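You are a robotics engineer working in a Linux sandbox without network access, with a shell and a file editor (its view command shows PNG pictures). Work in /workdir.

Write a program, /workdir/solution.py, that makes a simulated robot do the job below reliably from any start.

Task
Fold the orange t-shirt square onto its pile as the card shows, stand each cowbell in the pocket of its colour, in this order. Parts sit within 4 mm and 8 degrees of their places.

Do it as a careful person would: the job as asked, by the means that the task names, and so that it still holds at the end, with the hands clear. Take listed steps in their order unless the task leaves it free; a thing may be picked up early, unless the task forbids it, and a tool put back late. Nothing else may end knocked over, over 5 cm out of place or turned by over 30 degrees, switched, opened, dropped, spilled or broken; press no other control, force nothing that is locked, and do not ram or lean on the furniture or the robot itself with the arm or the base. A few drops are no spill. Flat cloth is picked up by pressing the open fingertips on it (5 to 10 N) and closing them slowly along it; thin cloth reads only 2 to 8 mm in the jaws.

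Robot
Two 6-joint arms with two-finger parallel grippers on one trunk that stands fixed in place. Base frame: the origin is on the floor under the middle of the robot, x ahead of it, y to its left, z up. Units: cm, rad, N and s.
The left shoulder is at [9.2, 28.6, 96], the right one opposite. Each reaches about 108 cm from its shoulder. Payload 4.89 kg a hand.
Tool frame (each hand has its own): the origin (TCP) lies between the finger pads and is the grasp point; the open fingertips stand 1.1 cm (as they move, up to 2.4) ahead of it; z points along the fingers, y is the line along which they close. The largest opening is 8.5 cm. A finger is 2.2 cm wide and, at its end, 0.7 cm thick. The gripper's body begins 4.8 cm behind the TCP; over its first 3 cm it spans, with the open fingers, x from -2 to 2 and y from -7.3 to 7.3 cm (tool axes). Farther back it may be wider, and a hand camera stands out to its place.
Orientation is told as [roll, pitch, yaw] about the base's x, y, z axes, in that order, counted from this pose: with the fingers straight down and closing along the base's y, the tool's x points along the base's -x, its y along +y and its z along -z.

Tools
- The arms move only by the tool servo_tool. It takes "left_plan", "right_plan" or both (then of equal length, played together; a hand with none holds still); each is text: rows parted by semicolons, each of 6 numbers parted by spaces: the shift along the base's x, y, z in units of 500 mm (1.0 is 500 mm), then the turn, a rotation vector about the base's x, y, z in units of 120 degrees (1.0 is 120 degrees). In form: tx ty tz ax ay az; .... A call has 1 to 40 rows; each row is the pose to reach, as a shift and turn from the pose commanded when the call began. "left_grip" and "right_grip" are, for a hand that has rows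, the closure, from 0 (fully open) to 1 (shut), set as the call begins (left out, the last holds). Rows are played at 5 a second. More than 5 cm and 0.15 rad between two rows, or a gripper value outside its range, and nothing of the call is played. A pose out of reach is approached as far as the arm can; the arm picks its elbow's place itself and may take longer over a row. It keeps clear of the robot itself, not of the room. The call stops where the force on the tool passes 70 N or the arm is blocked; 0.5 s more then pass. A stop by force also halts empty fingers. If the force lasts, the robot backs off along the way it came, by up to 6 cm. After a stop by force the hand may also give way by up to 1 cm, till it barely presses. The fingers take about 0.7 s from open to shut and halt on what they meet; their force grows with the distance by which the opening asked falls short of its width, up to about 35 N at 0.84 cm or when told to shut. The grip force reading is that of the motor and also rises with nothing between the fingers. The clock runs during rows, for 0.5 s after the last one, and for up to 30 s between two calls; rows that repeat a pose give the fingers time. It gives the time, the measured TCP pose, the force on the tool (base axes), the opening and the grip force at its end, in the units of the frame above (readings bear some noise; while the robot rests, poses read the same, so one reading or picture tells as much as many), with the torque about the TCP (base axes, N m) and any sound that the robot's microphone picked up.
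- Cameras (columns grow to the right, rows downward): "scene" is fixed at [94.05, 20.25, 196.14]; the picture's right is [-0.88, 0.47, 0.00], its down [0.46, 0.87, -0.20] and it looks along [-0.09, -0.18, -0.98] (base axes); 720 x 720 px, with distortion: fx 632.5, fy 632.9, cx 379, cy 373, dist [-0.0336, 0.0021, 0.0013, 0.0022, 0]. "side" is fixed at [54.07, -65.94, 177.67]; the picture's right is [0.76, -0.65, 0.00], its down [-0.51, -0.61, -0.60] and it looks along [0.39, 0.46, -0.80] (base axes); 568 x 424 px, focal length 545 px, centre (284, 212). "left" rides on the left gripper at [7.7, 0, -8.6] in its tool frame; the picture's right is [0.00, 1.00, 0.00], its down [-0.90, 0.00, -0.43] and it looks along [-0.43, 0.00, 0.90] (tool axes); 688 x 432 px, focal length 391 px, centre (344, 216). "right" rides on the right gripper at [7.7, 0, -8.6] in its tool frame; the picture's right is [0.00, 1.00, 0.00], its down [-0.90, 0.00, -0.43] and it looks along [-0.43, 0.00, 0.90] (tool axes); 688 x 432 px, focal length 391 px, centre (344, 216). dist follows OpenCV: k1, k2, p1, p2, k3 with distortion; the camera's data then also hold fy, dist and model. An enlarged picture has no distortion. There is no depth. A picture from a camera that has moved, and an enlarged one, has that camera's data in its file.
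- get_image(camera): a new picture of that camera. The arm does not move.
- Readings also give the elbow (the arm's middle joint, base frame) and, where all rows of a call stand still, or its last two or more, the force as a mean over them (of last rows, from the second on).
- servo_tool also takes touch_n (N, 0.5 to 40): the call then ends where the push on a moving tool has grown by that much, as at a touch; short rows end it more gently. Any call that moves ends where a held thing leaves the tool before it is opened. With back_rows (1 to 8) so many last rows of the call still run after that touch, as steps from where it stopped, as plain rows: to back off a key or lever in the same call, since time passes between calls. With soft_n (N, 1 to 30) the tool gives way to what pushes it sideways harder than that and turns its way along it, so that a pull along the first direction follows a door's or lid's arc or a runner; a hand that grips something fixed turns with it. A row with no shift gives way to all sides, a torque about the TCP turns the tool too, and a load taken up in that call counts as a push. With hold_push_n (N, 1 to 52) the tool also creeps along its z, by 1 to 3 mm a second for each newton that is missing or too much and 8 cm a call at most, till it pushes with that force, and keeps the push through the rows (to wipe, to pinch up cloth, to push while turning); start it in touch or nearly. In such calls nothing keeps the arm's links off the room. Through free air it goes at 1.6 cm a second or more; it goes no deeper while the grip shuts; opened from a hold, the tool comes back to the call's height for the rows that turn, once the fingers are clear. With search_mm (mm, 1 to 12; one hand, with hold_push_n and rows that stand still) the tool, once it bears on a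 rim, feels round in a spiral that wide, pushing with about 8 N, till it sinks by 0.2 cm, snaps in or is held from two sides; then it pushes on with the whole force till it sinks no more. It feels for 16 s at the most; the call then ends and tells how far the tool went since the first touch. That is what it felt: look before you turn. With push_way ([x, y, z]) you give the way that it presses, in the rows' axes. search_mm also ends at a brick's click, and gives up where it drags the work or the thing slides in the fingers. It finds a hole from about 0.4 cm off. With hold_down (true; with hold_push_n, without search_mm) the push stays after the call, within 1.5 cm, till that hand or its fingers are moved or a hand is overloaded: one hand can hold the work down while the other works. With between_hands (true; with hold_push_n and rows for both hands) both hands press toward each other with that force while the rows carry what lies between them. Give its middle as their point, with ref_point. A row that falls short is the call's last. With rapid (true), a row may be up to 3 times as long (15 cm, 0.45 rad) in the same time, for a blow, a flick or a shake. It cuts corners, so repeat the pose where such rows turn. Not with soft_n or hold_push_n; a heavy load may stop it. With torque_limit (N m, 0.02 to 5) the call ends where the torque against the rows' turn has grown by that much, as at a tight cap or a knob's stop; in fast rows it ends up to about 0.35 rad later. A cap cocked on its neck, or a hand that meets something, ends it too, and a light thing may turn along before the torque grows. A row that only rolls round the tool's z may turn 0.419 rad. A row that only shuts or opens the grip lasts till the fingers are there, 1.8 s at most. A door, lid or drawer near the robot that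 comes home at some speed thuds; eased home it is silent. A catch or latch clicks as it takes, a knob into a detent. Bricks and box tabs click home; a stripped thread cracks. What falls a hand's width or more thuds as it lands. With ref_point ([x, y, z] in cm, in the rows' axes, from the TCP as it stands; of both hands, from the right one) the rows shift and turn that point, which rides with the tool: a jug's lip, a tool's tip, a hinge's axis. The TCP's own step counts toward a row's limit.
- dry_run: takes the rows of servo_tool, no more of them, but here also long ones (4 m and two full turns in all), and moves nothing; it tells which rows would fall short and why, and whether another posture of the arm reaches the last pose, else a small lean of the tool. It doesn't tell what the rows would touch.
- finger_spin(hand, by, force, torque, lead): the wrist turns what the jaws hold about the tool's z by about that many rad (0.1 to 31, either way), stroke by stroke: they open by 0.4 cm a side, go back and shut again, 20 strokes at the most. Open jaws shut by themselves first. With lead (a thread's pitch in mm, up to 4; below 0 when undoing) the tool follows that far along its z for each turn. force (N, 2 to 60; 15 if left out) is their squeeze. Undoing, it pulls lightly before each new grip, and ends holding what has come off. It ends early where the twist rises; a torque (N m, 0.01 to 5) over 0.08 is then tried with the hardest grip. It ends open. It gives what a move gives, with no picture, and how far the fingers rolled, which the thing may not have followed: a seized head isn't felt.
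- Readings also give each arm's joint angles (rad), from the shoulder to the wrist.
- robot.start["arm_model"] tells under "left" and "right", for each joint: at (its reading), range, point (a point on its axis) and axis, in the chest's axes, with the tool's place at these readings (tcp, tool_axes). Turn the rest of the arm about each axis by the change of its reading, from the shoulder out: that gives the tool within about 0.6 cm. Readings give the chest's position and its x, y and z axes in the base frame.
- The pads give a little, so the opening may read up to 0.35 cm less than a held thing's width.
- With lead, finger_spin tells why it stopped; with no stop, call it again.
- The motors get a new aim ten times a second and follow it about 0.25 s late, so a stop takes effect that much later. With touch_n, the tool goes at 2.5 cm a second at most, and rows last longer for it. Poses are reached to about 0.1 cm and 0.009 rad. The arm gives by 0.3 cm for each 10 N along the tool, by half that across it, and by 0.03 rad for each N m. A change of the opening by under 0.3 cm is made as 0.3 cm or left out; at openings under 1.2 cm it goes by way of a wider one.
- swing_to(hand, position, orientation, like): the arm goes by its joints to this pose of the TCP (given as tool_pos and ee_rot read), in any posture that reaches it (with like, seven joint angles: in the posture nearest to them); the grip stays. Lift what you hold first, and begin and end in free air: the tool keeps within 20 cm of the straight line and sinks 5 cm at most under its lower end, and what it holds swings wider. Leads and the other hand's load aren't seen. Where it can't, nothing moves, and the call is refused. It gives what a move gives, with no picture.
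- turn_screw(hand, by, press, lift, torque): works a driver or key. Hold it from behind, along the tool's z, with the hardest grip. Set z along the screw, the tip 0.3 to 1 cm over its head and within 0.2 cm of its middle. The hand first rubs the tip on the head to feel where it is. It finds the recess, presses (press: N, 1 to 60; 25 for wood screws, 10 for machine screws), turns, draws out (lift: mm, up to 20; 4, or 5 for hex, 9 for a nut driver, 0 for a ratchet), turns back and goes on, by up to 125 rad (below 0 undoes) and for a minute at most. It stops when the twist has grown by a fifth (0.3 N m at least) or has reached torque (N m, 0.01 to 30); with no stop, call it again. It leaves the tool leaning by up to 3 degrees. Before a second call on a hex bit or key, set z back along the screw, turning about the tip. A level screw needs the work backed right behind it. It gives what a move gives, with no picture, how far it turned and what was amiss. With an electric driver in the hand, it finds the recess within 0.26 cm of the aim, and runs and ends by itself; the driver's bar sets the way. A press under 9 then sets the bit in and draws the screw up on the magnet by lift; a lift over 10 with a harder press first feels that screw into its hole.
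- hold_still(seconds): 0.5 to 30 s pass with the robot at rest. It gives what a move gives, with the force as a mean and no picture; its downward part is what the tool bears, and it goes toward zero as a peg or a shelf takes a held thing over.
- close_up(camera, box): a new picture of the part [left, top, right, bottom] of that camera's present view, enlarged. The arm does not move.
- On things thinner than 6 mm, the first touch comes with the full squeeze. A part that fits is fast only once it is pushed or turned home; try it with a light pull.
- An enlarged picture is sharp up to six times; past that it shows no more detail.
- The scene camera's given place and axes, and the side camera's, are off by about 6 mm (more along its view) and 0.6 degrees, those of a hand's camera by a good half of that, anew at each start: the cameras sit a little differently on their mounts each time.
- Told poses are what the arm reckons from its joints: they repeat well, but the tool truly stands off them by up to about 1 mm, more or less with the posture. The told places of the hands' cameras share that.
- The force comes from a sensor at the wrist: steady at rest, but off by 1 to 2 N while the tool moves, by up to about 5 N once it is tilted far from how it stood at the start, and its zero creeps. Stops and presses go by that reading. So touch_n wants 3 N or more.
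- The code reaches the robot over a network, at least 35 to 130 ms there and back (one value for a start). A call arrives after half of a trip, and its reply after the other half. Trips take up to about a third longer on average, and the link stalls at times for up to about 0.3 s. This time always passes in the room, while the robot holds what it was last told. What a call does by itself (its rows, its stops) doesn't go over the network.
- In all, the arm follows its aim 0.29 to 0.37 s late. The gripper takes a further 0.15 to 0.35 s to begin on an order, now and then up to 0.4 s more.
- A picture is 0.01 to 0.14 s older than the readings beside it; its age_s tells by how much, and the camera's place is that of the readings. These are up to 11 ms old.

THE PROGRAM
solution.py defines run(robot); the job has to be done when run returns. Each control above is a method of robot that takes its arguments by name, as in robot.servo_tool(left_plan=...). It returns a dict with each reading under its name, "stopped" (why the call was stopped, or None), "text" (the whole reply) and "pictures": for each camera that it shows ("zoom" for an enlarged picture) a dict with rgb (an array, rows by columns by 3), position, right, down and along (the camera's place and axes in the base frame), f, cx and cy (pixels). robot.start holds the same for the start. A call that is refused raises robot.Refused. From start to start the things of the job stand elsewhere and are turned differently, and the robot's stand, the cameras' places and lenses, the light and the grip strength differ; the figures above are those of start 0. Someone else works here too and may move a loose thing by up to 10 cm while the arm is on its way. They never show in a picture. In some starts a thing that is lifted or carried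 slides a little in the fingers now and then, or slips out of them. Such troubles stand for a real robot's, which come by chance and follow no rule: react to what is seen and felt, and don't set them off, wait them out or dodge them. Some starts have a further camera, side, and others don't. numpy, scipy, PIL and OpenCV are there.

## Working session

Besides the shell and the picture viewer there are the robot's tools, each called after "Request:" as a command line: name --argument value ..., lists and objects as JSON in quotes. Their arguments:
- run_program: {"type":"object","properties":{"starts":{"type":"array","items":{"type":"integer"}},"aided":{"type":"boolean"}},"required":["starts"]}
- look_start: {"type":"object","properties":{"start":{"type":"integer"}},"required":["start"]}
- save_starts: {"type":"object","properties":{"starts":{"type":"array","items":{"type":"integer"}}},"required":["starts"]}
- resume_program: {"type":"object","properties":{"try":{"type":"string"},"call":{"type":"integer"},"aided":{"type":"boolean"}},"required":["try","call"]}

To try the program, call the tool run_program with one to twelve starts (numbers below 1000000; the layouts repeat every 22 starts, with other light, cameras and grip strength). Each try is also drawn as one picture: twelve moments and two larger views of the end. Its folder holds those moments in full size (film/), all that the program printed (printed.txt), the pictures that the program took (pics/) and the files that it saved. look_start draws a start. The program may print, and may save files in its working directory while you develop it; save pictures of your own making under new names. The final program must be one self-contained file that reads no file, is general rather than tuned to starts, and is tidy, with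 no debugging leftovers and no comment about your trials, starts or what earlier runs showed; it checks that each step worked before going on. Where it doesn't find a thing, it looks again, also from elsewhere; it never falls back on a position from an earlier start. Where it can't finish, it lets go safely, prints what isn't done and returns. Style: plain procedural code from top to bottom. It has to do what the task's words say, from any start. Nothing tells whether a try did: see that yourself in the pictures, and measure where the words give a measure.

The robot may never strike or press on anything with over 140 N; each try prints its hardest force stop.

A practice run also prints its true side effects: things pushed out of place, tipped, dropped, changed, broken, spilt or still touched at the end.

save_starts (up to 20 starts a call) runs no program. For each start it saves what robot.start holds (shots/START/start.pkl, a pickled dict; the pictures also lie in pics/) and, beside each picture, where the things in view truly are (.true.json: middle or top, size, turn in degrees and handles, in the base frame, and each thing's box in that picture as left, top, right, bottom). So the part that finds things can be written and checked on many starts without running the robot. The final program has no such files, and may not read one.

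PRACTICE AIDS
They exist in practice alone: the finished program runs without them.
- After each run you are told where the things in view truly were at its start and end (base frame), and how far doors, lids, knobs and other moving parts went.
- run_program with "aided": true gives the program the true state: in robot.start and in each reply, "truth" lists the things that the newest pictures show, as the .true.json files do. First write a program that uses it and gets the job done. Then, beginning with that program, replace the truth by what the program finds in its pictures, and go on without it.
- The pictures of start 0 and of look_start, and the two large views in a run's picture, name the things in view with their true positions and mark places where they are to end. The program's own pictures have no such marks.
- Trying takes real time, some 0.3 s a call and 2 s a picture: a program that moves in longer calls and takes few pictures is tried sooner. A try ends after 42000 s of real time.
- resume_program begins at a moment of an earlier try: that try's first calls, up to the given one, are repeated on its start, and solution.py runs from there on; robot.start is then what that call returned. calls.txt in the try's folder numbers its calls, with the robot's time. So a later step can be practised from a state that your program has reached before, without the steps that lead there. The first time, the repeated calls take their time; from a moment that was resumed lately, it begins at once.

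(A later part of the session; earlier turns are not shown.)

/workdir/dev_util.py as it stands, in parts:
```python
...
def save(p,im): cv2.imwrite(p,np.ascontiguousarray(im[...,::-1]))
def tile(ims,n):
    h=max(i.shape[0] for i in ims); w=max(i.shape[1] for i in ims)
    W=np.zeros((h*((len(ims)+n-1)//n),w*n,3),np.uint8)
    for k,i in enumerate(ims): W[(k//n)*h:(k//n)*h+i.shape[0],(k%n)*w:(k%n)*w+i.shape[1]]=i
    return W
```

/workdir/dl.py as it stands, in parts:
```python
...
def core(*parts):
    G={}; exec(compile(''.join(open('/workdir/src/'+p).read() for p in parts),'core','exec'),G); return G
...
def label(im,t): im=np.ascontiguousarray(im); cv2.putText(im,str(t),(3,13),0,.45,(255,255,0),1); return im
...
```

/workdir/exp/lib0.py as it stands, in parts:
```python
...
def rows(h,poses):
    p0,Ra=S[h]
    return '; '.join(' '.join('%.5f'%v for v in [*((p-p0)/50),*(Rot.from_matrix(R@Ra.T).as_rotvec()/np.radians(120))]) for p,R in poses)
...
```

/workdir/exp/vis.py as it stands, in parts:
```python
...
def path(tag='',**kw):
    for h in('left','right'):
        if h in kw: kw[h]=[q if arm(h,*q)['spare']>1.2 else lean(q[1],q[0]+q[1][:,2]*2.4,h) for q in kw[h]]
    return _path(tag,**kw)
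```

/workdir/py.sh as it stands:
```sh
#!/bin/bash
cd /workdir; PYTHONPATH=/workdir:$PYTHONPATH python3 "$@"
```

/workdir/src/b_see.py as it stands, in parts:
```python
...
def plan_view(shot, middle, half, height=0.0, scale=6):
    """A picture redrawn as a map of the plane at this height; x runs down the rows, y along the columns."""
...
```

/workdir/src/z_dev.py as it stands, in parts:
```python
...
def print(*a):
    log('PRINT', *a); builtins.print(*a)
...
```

```bash
cd /workdir; for d in runs/028*; do echo $d $(cat $d/printed.txt | head -3 | cut -c1-150) $(ls $d/pics/*.png | wc -l); done; ls runs/028_start1863/film runs/028_start1863/pics | head -100 | tr '\n' ' '; cat runs/028_start1863/pics/$(ls runs/028_start1863/pics | grep json | tail -1); head -5 runs/028_start1863/calls.txt | cut -c1-200
```

```text
runs/028_start1851 85
runs/028_start1852 65
runs/028_start1853 52
runs/028_start1854 42
runs/028_start1857 65
runs/028_start1858 57
runs/028_start1862 53
runs/028_start1863 42
runs/028_start1866 61
runs/028_start1867 54
runs/028_start1868 44
runs/028_start1869 42
runs/028_start1863/film: 00_0s.png 01_27s.png 02_50s.png 03_75s.png 04_103s.png 05_133s.png 06_163s.png 07_204s.png 08_262s.png 09_328s.png 10_409s.png 11_488s.png  runs/028_start1863/pics: 000_left.json 000_left.png 000_right.json 000_right.png 000_scene.json 000_scene.png 000_side.json 000_side.png 002_left.json 002_left.png 005_right.json 005_right.png 007_left.json 007_left.png 022_left.json 022_left.png 025_left.json 025_left.png 037_left.json 037_left.png 040_right.json 040_right.png 052_right.json 052_right.png 072_right.json 072_right.png 082_right.json 082_right.png 092_left.json 092_left.png 095_right.json 095_right.png 102_right.json 102_right.png 104_left.json 104_left.png 115_right.json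 115_right.png 121_right.json 121_right.png 127_right.json 127_right.png 133_right.json 133_right.png 139_right.json 139_right.png 144_right.json 144_right.png 147_left.json 147_left.png 149_left.json 149_left.png 159_left.json 159_left.png 161_left.json 161_left.png 167_left.json 167_left.png 173_left.json 173_left.png 176_left.json 176_left.png 181_left.json 181_left.png 188_left.json 188_left.png 190_left.json 190_left.png 196_left.json 196_left.png 212_left.json 212_left.png 214_left.json 214_left.png 219_left.json 219_left.png 226_left.json 226_left.png 228_left.json 228_left.png 233_left.json 233_left.png 240_left.json 240_left.png {"position": [60.47, 19.74, 107.45], "right": [-0.0145, 0.9999, -0.0001], "down": [0.937, 0.0135, 0.3493], "along": [0.3492, 0.0049, -0.9371], "f": 391.1, "cx": 344.0, "cy": 216.0, "age_s": 0.022}1 3.1 s servo_tool
2 3.2 s get_image
3 8.6 s servo_tool
4 8.6 s get_image
5 13.6 s servo_tool
```

View /workdir/runs/028_start1863/film.png

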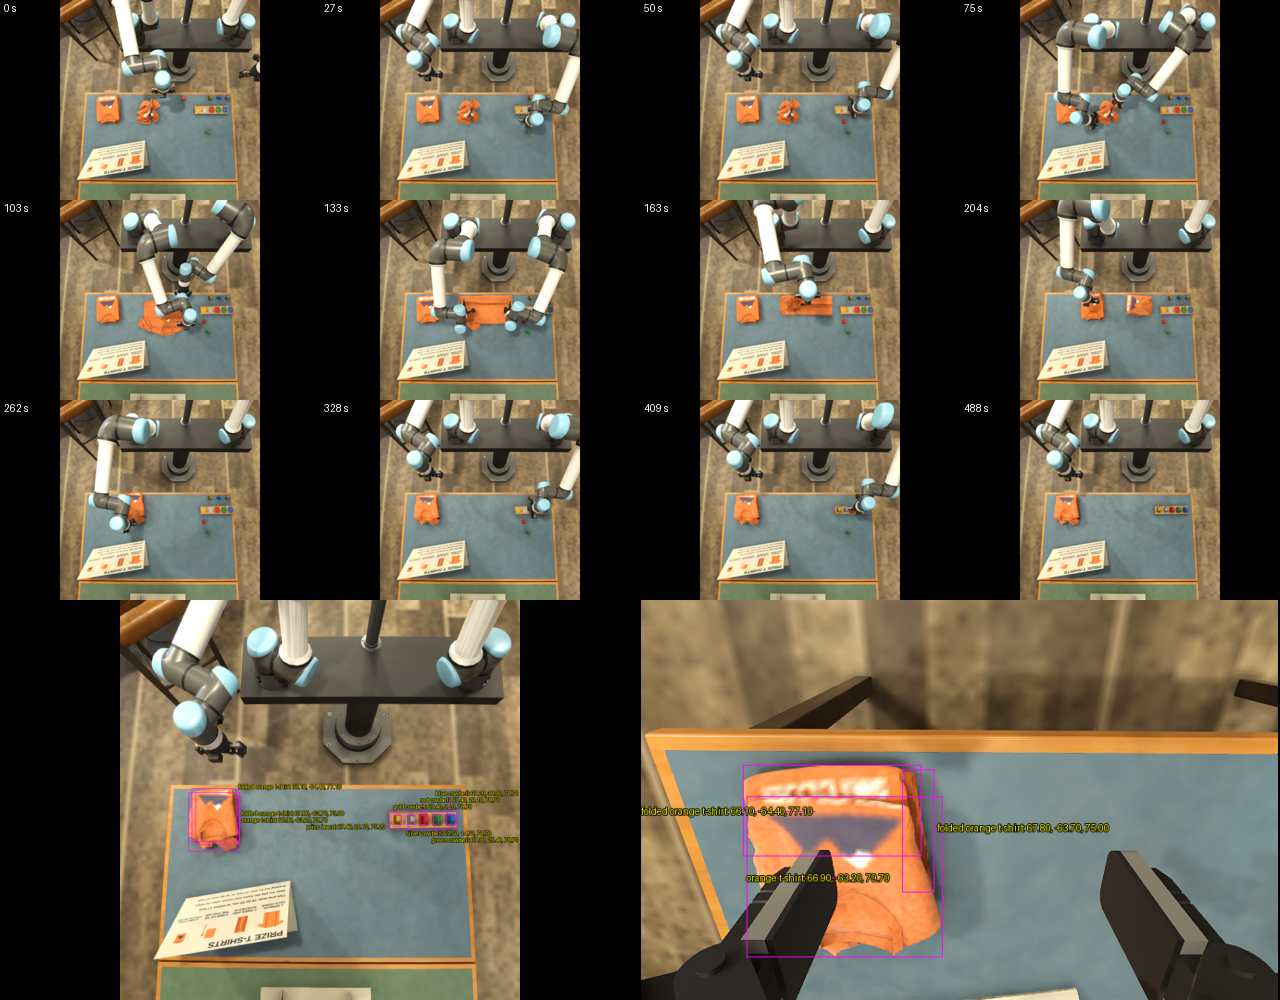

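```bash
cd /workdir && cat > tmp/fin.py <<'EOF'
"""plan views of the right camera's pictures round the stack, for final-build runs: fin.py pattern [which]"""
from dl import *
import json
G=core('a_base.py','b_see.py','c_find.py'); g=type('g',(),G); st=G['state']
def load(f):
    d=json.load(open(f[:-3]+'json')); d={k:np.array(v) if isinstance(v,list) else v for k,v in d.items()}
    d['rgb']=cv2.imread(f)[...,::-1].copy(); d['camera']=f.split('_')[-1][:-4]; d['position']=d['position']-(0,0,74); d['n']=int(os.path.basename(f).split('_')[0]); return d
def centre(sh):
    d=sh['along']*np.cos(.148)-sh['down']*np.sin(.148); return (sh['position']-d*sh['position'][2]/d[2])[:2]
def pics(d): return [load(f) for f in sorted(glob.glob(d+'/pics/*.png'),key=lambda f:int(os.path.basename(f).split('_')[0])) if not os.path.basename(f).startswith('000_')]
st.update(tint={})
def is_stack(sh):
    if sh['camera']!='right' or not 33<sh['position'][2]<46: return False
    v=g.plan_view(sh,centre(sh),5,4.6,2); c=v['rgb'].reshape(-1,3).astype(float); return np.mean(c[:,0]>1.5*c[:,2])>0.3
def cell(sh,tag,h=4.6,half=17,sc=9):
    v=g.plan_view(sh,centre(sh),half,h,sc); return label(v['rgb'][::-1,::-1],'%s %d'%(tag,sh['n']))
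if __name__=='__main__':
    out=[]
    for d in sorted(glob.glob('/workdir/runs/'+sys.argv[1])):
        S=[s for s in pics(d) if is_stack(s)]
        print(d[-4:],[s['n'] for s in S])
        for k in eval(sys.argv[2]) if len(sys.argv)>2 else [-1]: out.append(cell(S[k],d[-4:]))
    save('/workdir/tmp/a.jpg',tile(out,4))
EOF
./py.sh tmp/fin.py '028*'
```

```text
1851 [152, 198, 205, 217, 222, 228, 233, 239]
1852 [56, 105, 113, 126, 132, 138, 144]
1853 [56, 106, 120, 126, 132, 138]
1854 [58, 113, 121, 134, 140]
1857 [95, 142, 150, 163, 169]
1858 [84, 117, 135, 142, 155, 161, 167, 172, 178, 184]
1862 [94, 102, 145, 152, 165, 171, 176]
1863 [40, 82, 95, 102, 115, 121, 127, 133, 139, 144]
1866 [74, 110, 125, 132, 144, 150, 156, 162, 167]
1867 [88, 134, 141, 154, 159, 165]
1868 [72, 135, 143, 155, 161, 167]
1869 [59, 96, 109, 116, 129, 135]
```

View /workdir/tmp/a.jpg

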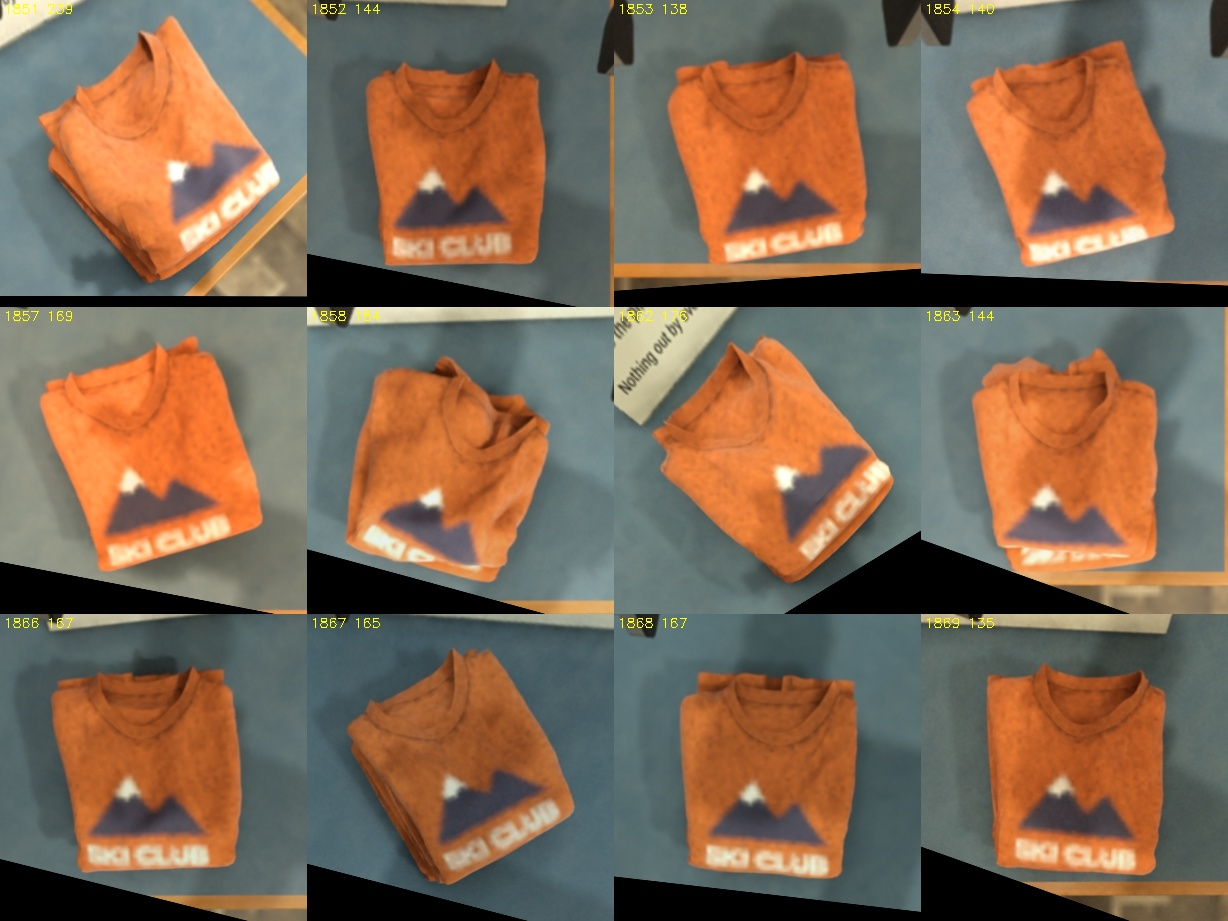

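```bash
cd /workdir && cat > tmp/seq.py <<'EOF'
sys_argv=__import__('sys').argv
exec(open('/workdir/tmp/fin.py').read().split("if __name__")[0])
out=[]
for a in sys_argv[1:]:
    d,lo,hi=a.split(':'); d=glob.glob('/workdir/runs/'+d)[0]
    for s in pics(d):
        if int(lo)<=s['n']<=int(hi): out.append(cell(s,d[-4:]+s['camera'][0],2.0,25,6))
save('/workdir/tmp/a.jpg',tile(out,5))
EOF
./py.sh tmp/seq.py '028*1863:52:144'
```

```text
(no output)
```

View /workdir/tmp/a.jpg

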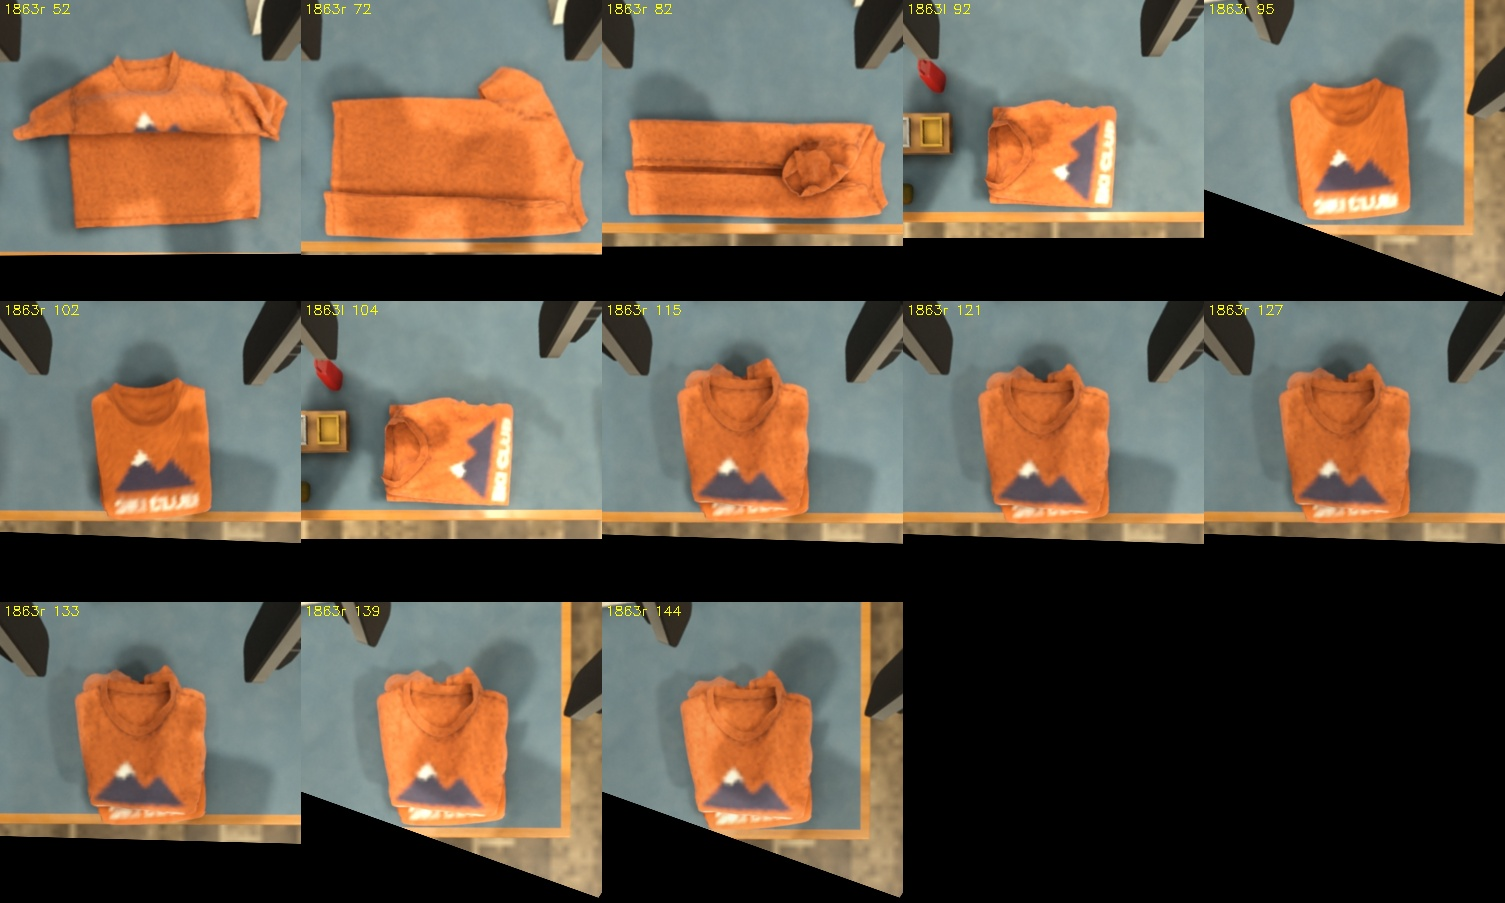

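```bash
cd /workdir && ./py.sh tmp/seq.py '028*1858:96:184'; sed -n '104,116p' runs/028_start1863/calls.txt | tr '\n' ';'; echo; sed -n '142,156p' runs/028_start1858/calls.txt | tr '\n' ';'; echo;  sed -n '116,130p' runs/028_start1869/calls.txt | tr '\n' ';'; ls runs/028_start1858
```

```text
104 289.2 s servo_tool;105 292.9 s servo_tool;106 293.0 s get_image;107 297.7 s servo_tool;108 300.8 s servo_tool;109 302.2 s servo_tool;110 306.3 s servo_tool;111 306.4 s get_image;112 310.6 s servo_tool;113 310.8 s get_image;114 316.6 s servo_tool;115 316.7 s get_image;116 318.7 s servo_tool;
142 399.5 s get_image;143 402.7 s servo_tool;144 405.8 s servo_tool;145 407.3 s servo_tool;146 409.8 s servo_tool;147 409.9 s get_image;148 414.7 s servo_tool;149 414.7 s get_image;150 417.7 s servo_tool;151 417.8 s get_image;152 421.6 s servo_tool;153 421.7 s get_image;154 423.7 s servo_tool;155 427.2 s servo_tool;156 429.7 s servo_tool;
116 323.0 s servo_tool;117 326.3 s servo_tool;118 326.4 s get_image;119 330.9 s servo_tool;120 331.1 s get_image;121 333.3 s servo_tool;122 336.7 s servo_tool;123 338.8 s servo_tool;124 343.6 s servo_tool;125 343.8 s get_image;126 346.2 s servo_tool;127 348.7 s servo_tool;128 350.4 s servo_tool;129 352.1 s servo_tool;130 355.5 s servo_tool;calls.txt
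film
film.png
pics
printed.txt
solution.py
```

View /workdir/tmp/a.jpg

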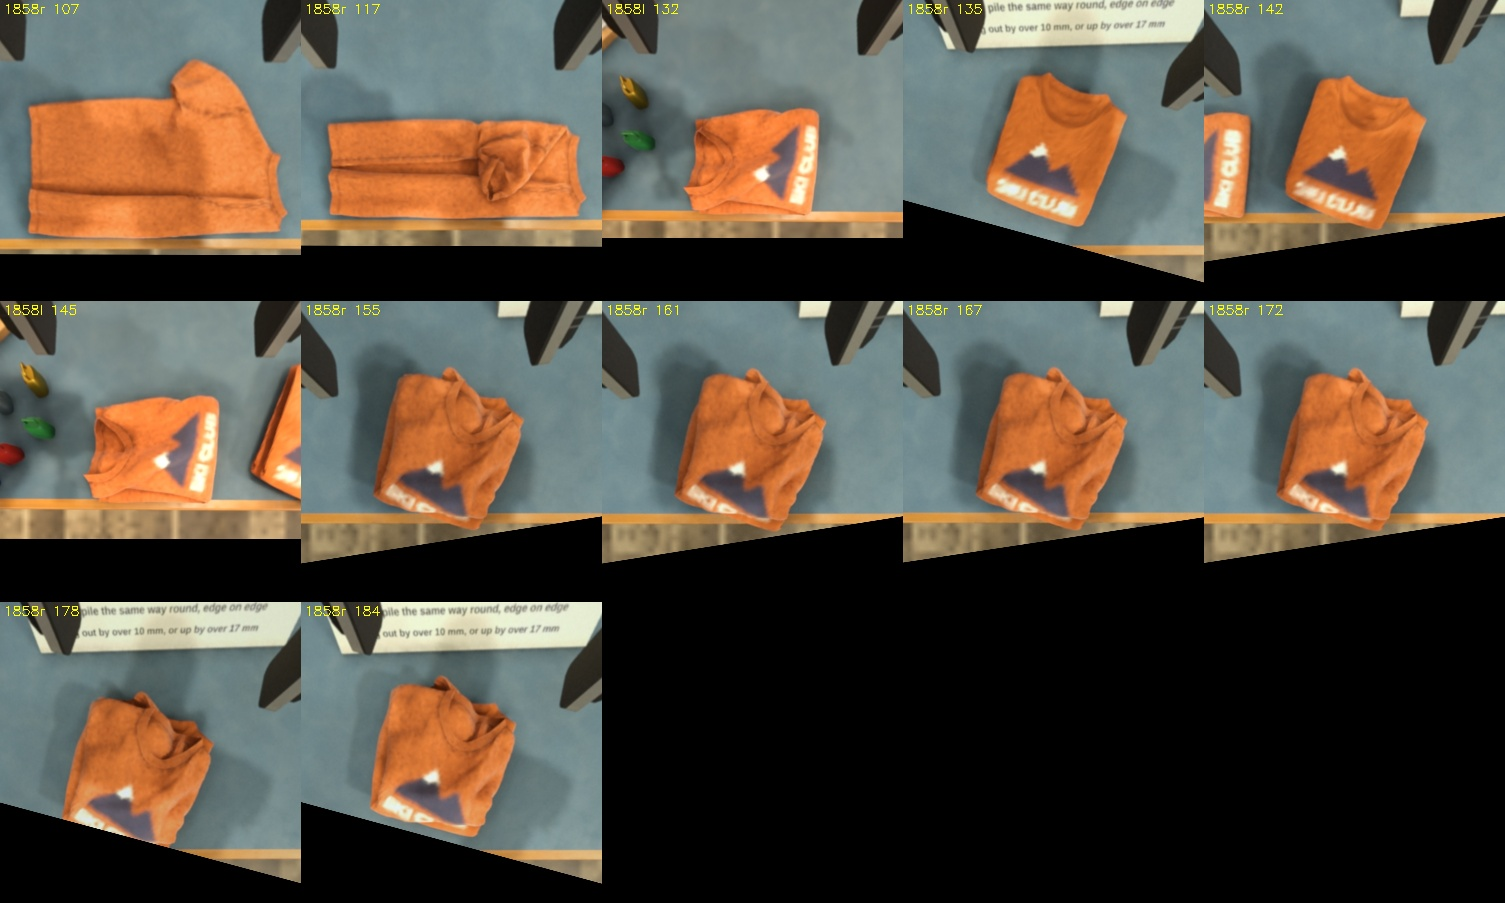

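```bash
cd /workdir && cat > tmp/cl.py <<'EOF'
import sys,glob,os
for d in sorted(glob.glob('/workdir/runs/'+sys.argv[1])):
    P=sorted([f for f in glob.glob(d+'/pics/*.png') if not os.path.basename(f).startswith('000_')],key=lambda f:int(os.path.basename(f).split('_')[0]))
    C=[l.split() for l in open(d+'/calls.txt')]
    lo,hi=(int(sys.argv[2]),int(sys.argv[3])) if len(sys.argv)>2 else (0,999)
    k=0;t=0;row=[];print(d[-4:])
    for c in C:
        dt=float(c[1])-t;t=float(c[1])
        if c[3]=='get_image':
            n=os.path.basename(P[k])[:-4];k+=1
            if lo<=int(n.split('_')[0])<=hi: print('  ',' '.join(row),'-> pic',n,'call',c[0])
            row=[]
        else: row.append('%.1f'%dt)
EOF
python3 tmp/cl.py '028*1858' 84 161; python3 tmp/cl.py '028*1863' 40 121;  python3 tmp/cl.py '028*1869' 59 129
```

```text
1858
   6.5 -> pic 084_right call 63
   6.7 1.7 4.3 7.7 1.9 1.5 4.4 -> pic 094_right call 71
   5.3 1.7 3.3 6.8 4.5 3.7 1.9 1.6 4.9 -> pic 107_right call 81
   5.4 1.7 2.1 4.4 1.9 1.5 4.9 -> pic 117_right call 89
   6.7 1.7 6.3 3.2 5.9 1.3 1.5 5.3 1.7 1.6 9.0 0.9 -> pic 132_left call 102
   4.9 -> pic 135_right call 104
   2.7 2.3 5.3 1.1 1.3 2.0 -> pic 142_right call 111
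   4.0 -> pic 145_left call 113
   5.2 2.3 6.3 8.1 5.1 1.7 1.5 6.4 -> pic 155_right call 122
   4.3 4.1 1.5 3.9 -> pic 161_right call 127
1863
   5.7 -> pic 040_right call 29
   6.5 1.6 6.3 7.4 1.9 1.4 4.3 -> pic 052_right call 37
   5.3 1.7 2.2 2.4 5.8 1.3 2.0 6.6 4.3 3.7 2.1 1.5 4.8 -> pic 072_right call 51
   5.2 1.7 2.0 3.9 1.8 1.5 4.8 -> pic 082_right call 59
   6.7 1.6 2.1 5.3 1.8 2.3 4.3 -> pic 092_left call 67
   5.8 -> pic 095_right call 69
   2.8 2.5 4.4 1.5 2.0 -> pic 102_right call 75
   4.1 -> pic 104_left call 77
   5.4 2.3 1.5 7.2 4.9 1.8 1.5 5.3 -> pic 115_right call 86
   3.5 4.3 1.5 3.2 -> pic 121_right call 91
1869
   5.7 -> pic 059_right call 43
   6.9 2.6 3.0 7.5 1.9 1.5 4.4 -> pic 070_right call 51
   5.3 1.7 1.8 7.3 2.2 6.7 4.3 3.8 1.9 1.5 4.8 -> pic 086_right call 63
   5.7 1.8 2.2 4.5 1.9 1.6 4.9 -> pic 096_right call 71
   6.9 1.8 7.1 5.4 1.9 1.5 4.4 -> pic 106_left call 79
   4.8 -> pic 109_right call 81
   2.7 2.6 5.2 1.5 2.1 -> pic 116_right call 87
   4.3 -> pic 118_left call 89
   5.0 1.8 1.5 7.7 5.1 2.0 1.5 5.3 -> pic 129_right call 98
```

```bash
cd /workdir && cat src/z_dev.py | head -70; grep -A14 -m1 'GRIPS' runs/025_start1798/log.txt | cut -c1-220
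```

```text
# ================================================================ dev only
import os, sys, time, pickle, traceback, builtins
TUNE = {}
LOG = open('log.txt', 'a')
DEV = {'n': 0, 't0': time.time(), 'shots': [], 'truth': {}, 'img': 0}
def log(*a):
    LOG.write(' '.join(str(np.round(x, 2).tolist()) if isinstance(x, (np.ndarray, float, np.floating)) else str(x) for x in a) + '\n'); LOG.flush()
def print(*a):
    log('PRINT', *a); builtins.print(*a)
def which(): return int(os.getcwd().split('start')[-1].split('_')[0])
def callers():
    f = sys._getframe(2); out = []
    while f:
        n = f.f_code.co_name
        if n in ('run', 'run_core'): break
        if n not in ('call', 'play', 'move', 'move_through', '<genexpr>', '<dictcomp>', '<listcomp>', '<lambda>', 'take', 'take_core', 'wrapped'): out.append(n)
        f = f.f_back
    return '<'.join(out[:3])
def note_truth(r):
    t = r.get('truth')
    if t:
        if isinstance(t, dict): t = t['things']
        DEV['last_truth'] = t
        for x in t:
            n = x['name']
            if 'folded' in n: n = 'pile%d' % (x['centre'][2] > 76)
            DEV['truth'][n] = x
def tf(p): return (state['axes'].T @ (np.array([p[0], p[1], p[2] if len(p) > 2 else 74.]) - state['origin']))
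def true(name):
    t = DEV['truth'][name]; return tf(t['centre']), t.get('yaw', 0) - bearing(state['axes'][:, 0]), t.get('tilt', 0)
class Proxy:
    def __init__(s, r): s.r = r; s.start = r.start; s.Refused = r.Refused; note_truth(r.start)
    def __getattr__(s, name):
        def call(**k):
            try: r = getattr(s.r, name)(**k)
            except s.r.Refused as e:
                log('REFUSED', callers(), str(e)[:300])
                if 'push_way' not in k: raise
                del k['push_way']; r = getattr(s.r, name)(**k)
            DEV['n'] += 1; note_truth(r)
            if name in ('servo_tool', 'hold_still'):
                keep = state['reply']; state['reply'] = r
                hs = [h for h in HANDS if h + '_plan' in k] or HANDS
                extra = [l[:140] for l in r['text'].splitlines() if any(w in l for w in ('reach', 'clear', 'short', 'sound', 'body', 'heard'))]
                log('%03d' % DEV['n'], callers(), 't=%.1f' % r['time'], 'real=%d' % (time.time() - DEV['t0']), ('STOP ' + str(r['stopped'])[:50]) if r['stopped'] else '', extra or '',
                    *['| %s %s F%s w%.2f g%.0f' % (h[0], np.round(tips_of(measured(h), min(8.5, max(0, opening(h)))), 1).tolist(), np.round(r[h + '_contact_force'], 1).tolist(), opening(h), r[h + '_finger_force']) for h in hs])
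                state['reply'] = keep
            return r
        return call
take_core = take
def take(camera, *a, **k):
    shot = take_core(camera, *a, **k) if camera in HANDS else in_table_frame(state['robot'].get_image(camera=camera)['pictures'][camera], camera); DEV['shot'] = shot
    DEV['shots'].append(dict(n=DEV['n'], by=callers(), tag=DEV.get('tag'), shot={k: v for k, v in shot.items() if k != 'rgb'}, truth=dict(DEV['truth']), origin=state['origin'], axes=state['axes'],
                             tint=dict(state['tint']), mount=dict(state['mount']), reply={k: v for k, v in state['reply'].items() if k not in ('pictures', 'truth', 'text')}))
    pickle.dump(DEV['shots'], open('shots.pkl', 'wb'))
    return shot
def draw(name, view, marks=(), lines=()):
    o = view['rgb'].copy(); p0 = view['places'][0, 0]; sc = view['scale']
    P = lambda q: (int(round((q[1] - p0[1]) * sc)), int(round((q[0] - p0[0]) * sc)))
    for L in lines:
        cv2.polylines(o, [np.array([P(q) for q in L], np.int32)], True, (0, 255, 0), 1)
    for q in marks: cv2.circle(o, P(q), 3, (255, 0, 255), -1)
    o = np.ascontiguousarray(o[::-1, ::-1]); H, W = o.shape[:2]
    for g in range(-150, 100, 5):
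        u, v = W - 1 - P((g, g))[0], H - 1 - P((g, g))[1]
        cv2.line(o, (u, H - 7), (u, H), (255, 255, 255), 1); cv2.line(o, (0, v), (7, v), (255, 255, 255), 1)
        if g % 10 == 0: cv2.putText(o, str(g), (u - 10, H - 10), 0, 0.35, (255, 255, 255), 1); cv2.putText(o, str(g), (9, v + 4), 0, 0.35, (255, 255, 255), 1)
    DEV['img'] += 1; cv2.imwrite('s%02d_%s.jpg' % (DEV['img'], name), o[..., ::-1])grep: runs/025_start1798/log.txt: No such file or directory
```

```bash
cd /workdir && cat > tmp/lp.py <<'EOF'
import glob,re,numpy as np
for d in sorted(glob.glob('runs/02[1345]*')):
    L=open(d+'/log.txt').read().splitlines()
    P=[l for l in L if re.match(r'\d+ pinch<lift_onto_pile',l)]
    if not P: print(d[-13:],'none'); continue
    get=lambda l:[(eval(a)[2],eval(f)[2],float(w),int(gr)) for a,f,w,gr in re.findall(r'\| [lr] (\[.*?\]) F(\[.*?\]) w(\S+) g(-?\d+)',l)]
    closing=next(i for i,l in enumerate(P) if get(l)[0][2]<2.5)
    a,b=get(P[closing-1]),get(P[-1])
    D=[l for l in L if re.match(r'\d+ draw_cloth<lift_onto_pile',l)]
    O=next((l for l in L if l.startswith('OVERHANG')),'OVERHANG []')
    print(d[5:8],d[-4:],'n%d'%closing,'down',*['z%.1f F%.0f'%x[:2] for x in a],'shut',*['z%.1f F%.0f w%.2f g%d'%x for x in b],'lay',*['w%.2f'%x[2] for x in get(D[-1])],np.round(eval(re.search(r'\[.*?\]',O)[0]),1).tolist())
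EOF
python3 tmp/lp.py
```

```text
021 1697 n1 down z1.0 F11 z0.5 F6 shut z0.7 F2 w0.53 g29 z0.8 F13 w0.79 g29 lay w0.48 w0.65 [2.0, -0.2, -0.0, 1.1]
021 1699 n1 down z0.8 F8 z0.5 F5 shut z0.5 F4 w0.52 g24 z0.8 F13 w0.81 g24 lay w0.49 w0.61 [1.9, 0.7, -0.2, 1.7]
021 1700 n1 down z0.9 F10 z0.5 F5 shut z1.0 F8 w0.75 g24 z0.7 F10 w0.81 g23 lay w0.63 w0.69 [0.8, 1.2, -0.1, 0.8]
021 1703 n1 down z1.1 F8 z0.6 F5 shut z1.2 F9 w0.80 g23 z0.8 F9 w0.84 g22 lay w0.64 w0.68 [0.8, 2.6, 0.6, 1.0]
021 1705 n1 down z0.9 F6 z0.4 F3 shut z0.6 F1 w0.40 g24 z0.6 F11 w0.84 g24 lay w0.36 w0.68 [1.4, 2.5, -0.1, 1.5]
021 1707 n1 down z1.0 F11 z0.6 F9 shut z1.1 F8 w0.65 g30 z0.8 F12 w0.68 g29 lay w0.55 w0.55 [1.8, -0.3, 0.2, 2.0]
021_start1708 none
021 1709 n1 down z1.0 F11 z0.4 F5 shut z1.2 F13 w0.64 g34 z0.6 F10 w0.72 g33 lay w0.56 w0.64 [0.8, 1.0, 0.4, 0.5]
021 1710 n1 down z1.0 F11 z0.6 F8 shut z1.1 F11 w0.69 g35 z0.8 F11 w0.73 g36 lay w0.59 w0.63 []
021 1711 n1 down z0.9 F7 z0.6 F10 shut z0.8 F7 w0.55 g35 z0.9 F13 w0.64 g35 lay w0.49 w0.55 [0.6, -0.2, -0.1, 0.7]
021 1712 n1 down z1.0 F8 z0.4 F6 shut z1.1 F11 w0.79 g20 z0.6 F11 w0.84 g20 lay w0.64 w0.68 [0.3, 2.0, 0.6, 0.5]
021 1714 n1 down z1.0 F11 z0.6 F9 shut z1.0 F10 w0.60 g40 z0.8 F10 w0.72 g40 lay w0.48 w0.64 [1.0, 2.9, 0.2, 0.1]
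023 1719 n1 down z1.0 F12 z0.6 F8 shut z0.9 F5 w0.80 g18 z0.9 F13 w0.87 g23 lay w0.65 w0.61 [2.2, -0.0, -0.4, 1.7]
023 1720 n1 down z1.0 F11 z0.4 F3 shut z0.9 F10 w0.62 g40 z0.6 F10 w0.70 g40 lay w0.55 w0.62 [0.3, 1.2, 0.1, 0.8]
023 1725 n1 down z1.1 F7 z0.4 F3 shut z1.1 F7 w0.68 g43 z0.7 F10 w0.68 g43 lay w0.56 w0.59 [0.5, 1.7, 0.8, 0.8]
023 1726 n1 down z0.8 F8 z0.6 F8 shut z0.9 F10 w0.69 g42 z0.7 F9 w0.73 g43 lay w0.59 w0.63 [0.9, 0.6, 0.5, 0.7]
023 1727 n1 down z1.0 F10 z0.4 F6 shut z1.1 F10 w0.70 g21 z0.6 F12 w0.85 g21 lay w0.55 w0.63 [0.8, 3.2, -0.1, 1.2]
023_start1730 none
023 1732 n1 down z1.0 F12 z0.4 F6 shut z1.0 F8 w0.51 g37 z0.6 F11 w0.75 g33 lay w0.48 w0.65 [1.0, 0.0, 0.4, 1.5]
023 1734 n1 down z1.1 F9 z0.5 F6 shut z1.2 F11 w0.75 g34 z0.7 F10 w0.68 g35 lay w0.60 w0.55 [1.2, 1.8, 0.0, 1.4]
023 1735 n1 down z1.1 F9 z0.4 F3 shut z1.2 F10 w0.68 g31 z0.6 F9 w0.73 g31 lay w0.60 w0.60 [0.6, 0.9, 0.4, 0.2]
023 1736 n1 down z1.0 F8 z0.4 F3 shut z1.1 F10 w0.65 g24 z0.6 F10 w0.85 g24 lay w0.56 w0.65 [1.9, 1.2, -0.0, 0.9]
023 1752 n1 down z0.8 F11 z0.6 F6 shut z0.8 F4 w0.53 g31 z0.8 F12 w0.56 g24 lay w0.48 w0.48 [2.0, 1.6, 0.1, 1.8]
023 1754 n1 down z1.1 F13 z0.4 F2 shut z1.1 F8 w0.59 g39 z0.6 F10 w0.73 g39 lay w0.53 w0.69 [1.1, 1.0, 0.4, 1.0]
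024 1760 n1 down z1.0 F9 z0.4 F2 shut z1.0 F9 w0.64 g29 z0.6 F10 w0.71 g29 lay w0.56 w0.60 [0.8, 1.3, -0.0, 0.6]
024 1763 n1 down z0.8 F10 z0.5 F6 shut z0.7 F7 w0.67 g21 z0.7 F13 w0.96 g21 lay w0.55 w0.64 [1.6, 0.1, -0.3, 1.4]
024 1768 n1 down z0.7 F9 z0.8 F10 shut z0.8 F10 w0.71 g21 z0.7 F8 w0.84 g21 lay w0.59 w0.65 [1.2, 0.6, 0.2, 0.5]
024 1771 n1 down z0.9 F8 z0.4 F4 shut z0.7 F4 w0.53 g22 z0.6 F12 w0.85 g22 lay w0.44 w0.71 [0.4, 0.8, 0.5, 1.6]
024 1772 n1 down z0.9 F8 z0.6 F6 shut z0.9 F11 w0.67 g27 z0.7 F9 w0.70 g27 lay w0.58 w0.64 [1.1, 1.7, 0.1, 0.8]
024 1773 n1 down z1.0 F16 z0.6 F8 shut z0.8 F3 w0.48 g27 z0.9 F13 w0.88 g27 lay w0.35 w0.72 [2.0, 1.3, 0.2, 1.0]
024 1774 n1 down z1.0 F15 z0.6 F8 shut z1.1 F8 w0.68 g40 z0.8 F14 w0.73 g40 lay w0.55 w0.59 [2.6, 0.4, 0.2, 0.2]
024 1776 n1 down z1.0 F10 z0.4 F3 shut z1.2 F11 w0.68 g21 z0.6 F11 w0.88 g20 lay w0.64 w0.68 [1.0, 0.4, -0.2, 0.9]
024 1777 n1 down z1.0 F12 z0.7 F11 shut z1.0 F8 w0.48 g36 z1.0 F16 w0.68 g36 lay w0.44 w0.52 [3.1, 1.9, -0.3, 0.7]
024 1793 n1 down z0.8 F6 z0.6 F9 shut z0.6 F3 w0.64 g35 z0.7 F8 w0.76 g35 lay w0.56 w0.64 [1.3, -0.3, 0.3, 1.6]
024 1796 n1 down z0.8 F10 z0.5 F6 shut z0.7 F6 w0.67 g27 z0.6 F11 w0.89 g27 lay w0.55 w0.77 [2.2, 0.8, -0.1, -0.4]
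024 1798 n1 down z1.1 F9 z0.4 F5 shut z1.1 F9 w0.56 g38 z0.6 F9 w0.72 g38 lay w0.48 w0.68 [0.4, 0.0, 0.5, 1.4]
025 1805 n1 down z0.8 F9 z0.6 F8 shut z1.0 F12 w0.68 g22 z0.6 F6 w0.75 g22 lay w0.60 w0.65 [0.9, 1.4, 0.0, 0.4]
025 1806 n1 down z1.0 F8 z0.4 F5 shut z1.2 F11 w0.69 g37 z0.6 F10 w0.63 g38 lay w0.59 w0.56 [1.7, 1.6, 2.1, 0.6]
025 1807 n1 down z0.8 F9 z0.6 F8 shut z0.8 F8 w0.73 g37 z0.7 F12 w0.63 g36 lay w0.63 w0.56 [1.6, -0.1, -0.2, -0.2]
025 1811 n1 down z0.6 F6 z0.6 F8 shut z0.5 F4 w0.67 g20 z0.8 F9 w0.71 g20 lay w0.61 w0.61 [1.6, -0.4, 0.0, 1.8]
025_start1817 none
025 1818 n1 down z1.0 F13 z0.6 F8 shut z0.9 F6 w0.57 g38 z0.8 F13 w0.73 g38 lay w0.49 w0.57 [0.8, 0.5, 0.0, 1.4]
025 1820 n1 down z1.0 F11 z0.4 F4 shut z1.1 F10 w0.65 g37 z0.6 F11 w0.72 g37 lay w0.60 w0.68 [0.2, -0.2, 1.2, 0.9]
025 1821 n1 down z1.1 F13 z0.5 F4 shut z0.8 F3 w0.64 g35 z0.7 F12 w0.73 g35 lay w0.53 w0.64 [2.2, 0.8, -0.1, 0.4]
025 1829 n1 down z0.8 F7 z0.4 F5 shut z0.7 F6 w0.65 g32 z0.6 F12 w0.81 g32 lay w0.51 w0.65 [0.9, 0.4, 0.6, -0.3]
025 1839 n1 down z1.1 F14 z0.4 F5 shut z1.1 F12 w0.76 g35 z0.5 F10 w0.76 g33 lay w0.63 w0.63 [0.7, 0.7, 0.6, -0.6]
025 1842 n1 down z1.0 F11 z0.4 F7 shut z1.0 F10 w0.60 g40 z0.6 F12 w0.69 g40 lay w0.56 w0.64 [0.7, 0.1, -0.2, 1.7]
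025 1843 n1 down z0.9 F11 z0.5 F5 shut z0.8 F7 w0.64 g38 z0.6 F11 w0.76 g39 lay w0.60 w0.68 [-0.1, 0.3, 0.5, 0.4]
```

```bash
cd /workdir && cat > tmp/wg.py <<'EOF'
import glob,re,numpy as np,collections
get=lambda l:[(h,float(w),int(gr)) for h,w,gr in re.findall(r'\| ([lr]) \[.*?\] F\[.*?\] w(\S+) g(-?\d+)',l)]
T=lambda l:float(re.search(r't=(\S+)',l)[1])
n=collections.Counter(); rows=collections.defaultdict(list)
for d in sorted(glob.glob('runs/02[1345]*')):
    L=open(d+'/log.txt').read().splitlines()
    for i,l in enumerate(L):
        if l.startswith('PINCH'):
            kind=l.split()[1].split('<')[0]; kind=re.search(r'spread|face|far|half|lift',l)[0]; n[kind]+=1
            C=[x for x in L[:i] if re.match(r'\d+ ',x)]; a=get(C[-1]); nx=[x for x in L[i:] if re.match(r'\d+ ',x)][0]; b=get(nx)
            for k,(h,w,g) in enumerate(a):
                if g<12: rows[kind].append('%s %s %.1fs w%.2f g%d>w%.2f g%d%s'%(d[-4:],h,T(C[-1])-T(C[-2]),w,g,*b[k][1:],' STOP' if 'STOP' in nx else ''))
for k in n: print(k,n[k],len(rows[k]),' | '.join(rows[k]))
EOF
python3 tmp/wg.py
```

```text
spread 53 18 1699 l 6.4s w0.61 g5>w0.55 g4 | 1700 l 6.2s w0.57 g5>w0.57 g4 | 1707 l 1.6s w3.05 g0>w3.05 g0 | 1707 r 1.6s w3.00 g0>w8.53 g0 | 1707 l 2.2s w0.65 g6>w0.65 g5 | 1709 l 6.3s w0.52 g7>w0.48 g8 | 1711 l 1.5s w0.61 g4>w0.41 g35 | 1732 l 6.3s w0.48 g11>w0.48 g11 | 1735 l 6.2s w0.52 g7>w0.52 g6 | 1752 l 6.3s w0.53 g4>w0.53 g4 | 1754 l 6.3s w0.49 g10>w0.43 g10 | 1760 l 6.3s w0.56 g6>w0.52 g6 | 1774 l 6.4s w0.48 g10>w0.48 g9 | 1817 l 1.5s w3.04 g0>w3.04 g0 | 1817 r 1.5s w2.99 g0>w8.52 g0 | 1817 r 2.1s w0.15 g5>w0.03 g0 STOP | 1817 l 6.2s w0.36 g8>w0.00 g29 STOP | 1839 l 2.1s w0.53 g8>w0.53 g7
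face 47 19 1699 r 1.6s w0.84 g8>w0.35 g23 | 1700 r 2.3s w0.51 g9>w0.36 g23 | 1703 r 1.5s w0.52 g11>w0.32 g23 | 1705 r 1.5s w0.68 g6>w0.36 g24 | 1712 r 1.8s w0.53 g11>w0.35 g20 | 1714 r 1.6s w0.60 g9>w0.32 g39 | 1720 r 1.6s w0.51 g7>w0.43 g4 | 1727 r 1.5s w0.52 g8>w0.41 g21 | 1730 l 1.5s w0.68 g4>w0.36 g34 | 1732 r 1.5s w0.68 g6>w0.31 g37 | 1734 r 2.8s w0.65 g6>w0.33 g35 | 1752 l 6.4s w0.76 g4>w0.36 g30 | 1760 r 1.5s w0.60 g8>w0.36 g29 | 1771 r 2.4s w0.60 g10>w0.37 g22 | 1776 r 1.5s w0.60 g10>w0.36 g21 | 1793 l 2.3s w0.56 g4>w0.28 g34 | 1805 r 2.2s w0.44 g7>w0.39 g6 | 1807 l 2.0s w0.49 g6>w0.32 g37 | 1821 l 6.4s w0.73 g5>w0.40 g35
far 45 1 1752 r 6.4s w0.36 g10>w0.36 g9
half 50 24 1699 l 2.2s w0.41 g7>w0.29 g5 | 1700 l 2.0s w0.63 g6>w0.36 g23 | 1705 l 1.5s w3.00 g0>w3.00 g0 | 1705 r 1.5s w3.00 g0>w8.52 g0 | 1714 r 2.3s w0.32 g10>w0.32 g10 | 1732 r 6.3s w0.41 g11>w0.31 g9 | 1736 r 6.4s w0.49 g6>w0.40 g4 | 1760 r 6.2s w0.64 g4>w0.32 g29 | 1763 l 6.3s w0.43 g3>w0.23 g21 | 1763 r 6.3s w0.64 g9>w0.35 g21 | 1768 r 1.6s w0.59 g5>w0.28 g20 | 1772 r 1.5s w0.58 g6>w0.32 g26 | 1774 l 2.2s w0.48 g6>w0.15 g40 | 1776 r 6.3s w0.80 g5>w0.36 g20 | 1798 r 2.1s w0.44 g7>w0.44 g7 | 1811 l 1.5s w3.00 g0>w8.53 g0 | 1811 r 1.5s w3.04 g0>w3.04 g0 | 1811 l 1.5s w3.00 g0>w8.53 g0 | 1811 r 1.5s w3.00 g0>w3.00 g0 | 1811 r 6.3s w0.71 g8>w0.63 g6 | 1818 l 1.5s w3.00 g0>w8.53 g0 | 1818 r 1.5s w3.00 g0>w3.00 g0 | 1820 l 2.1s w0.40 g8>w0.36 g8 | 1843 l 2.2s w0.48 g7>w0.24 g39
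lift 45 0 
```

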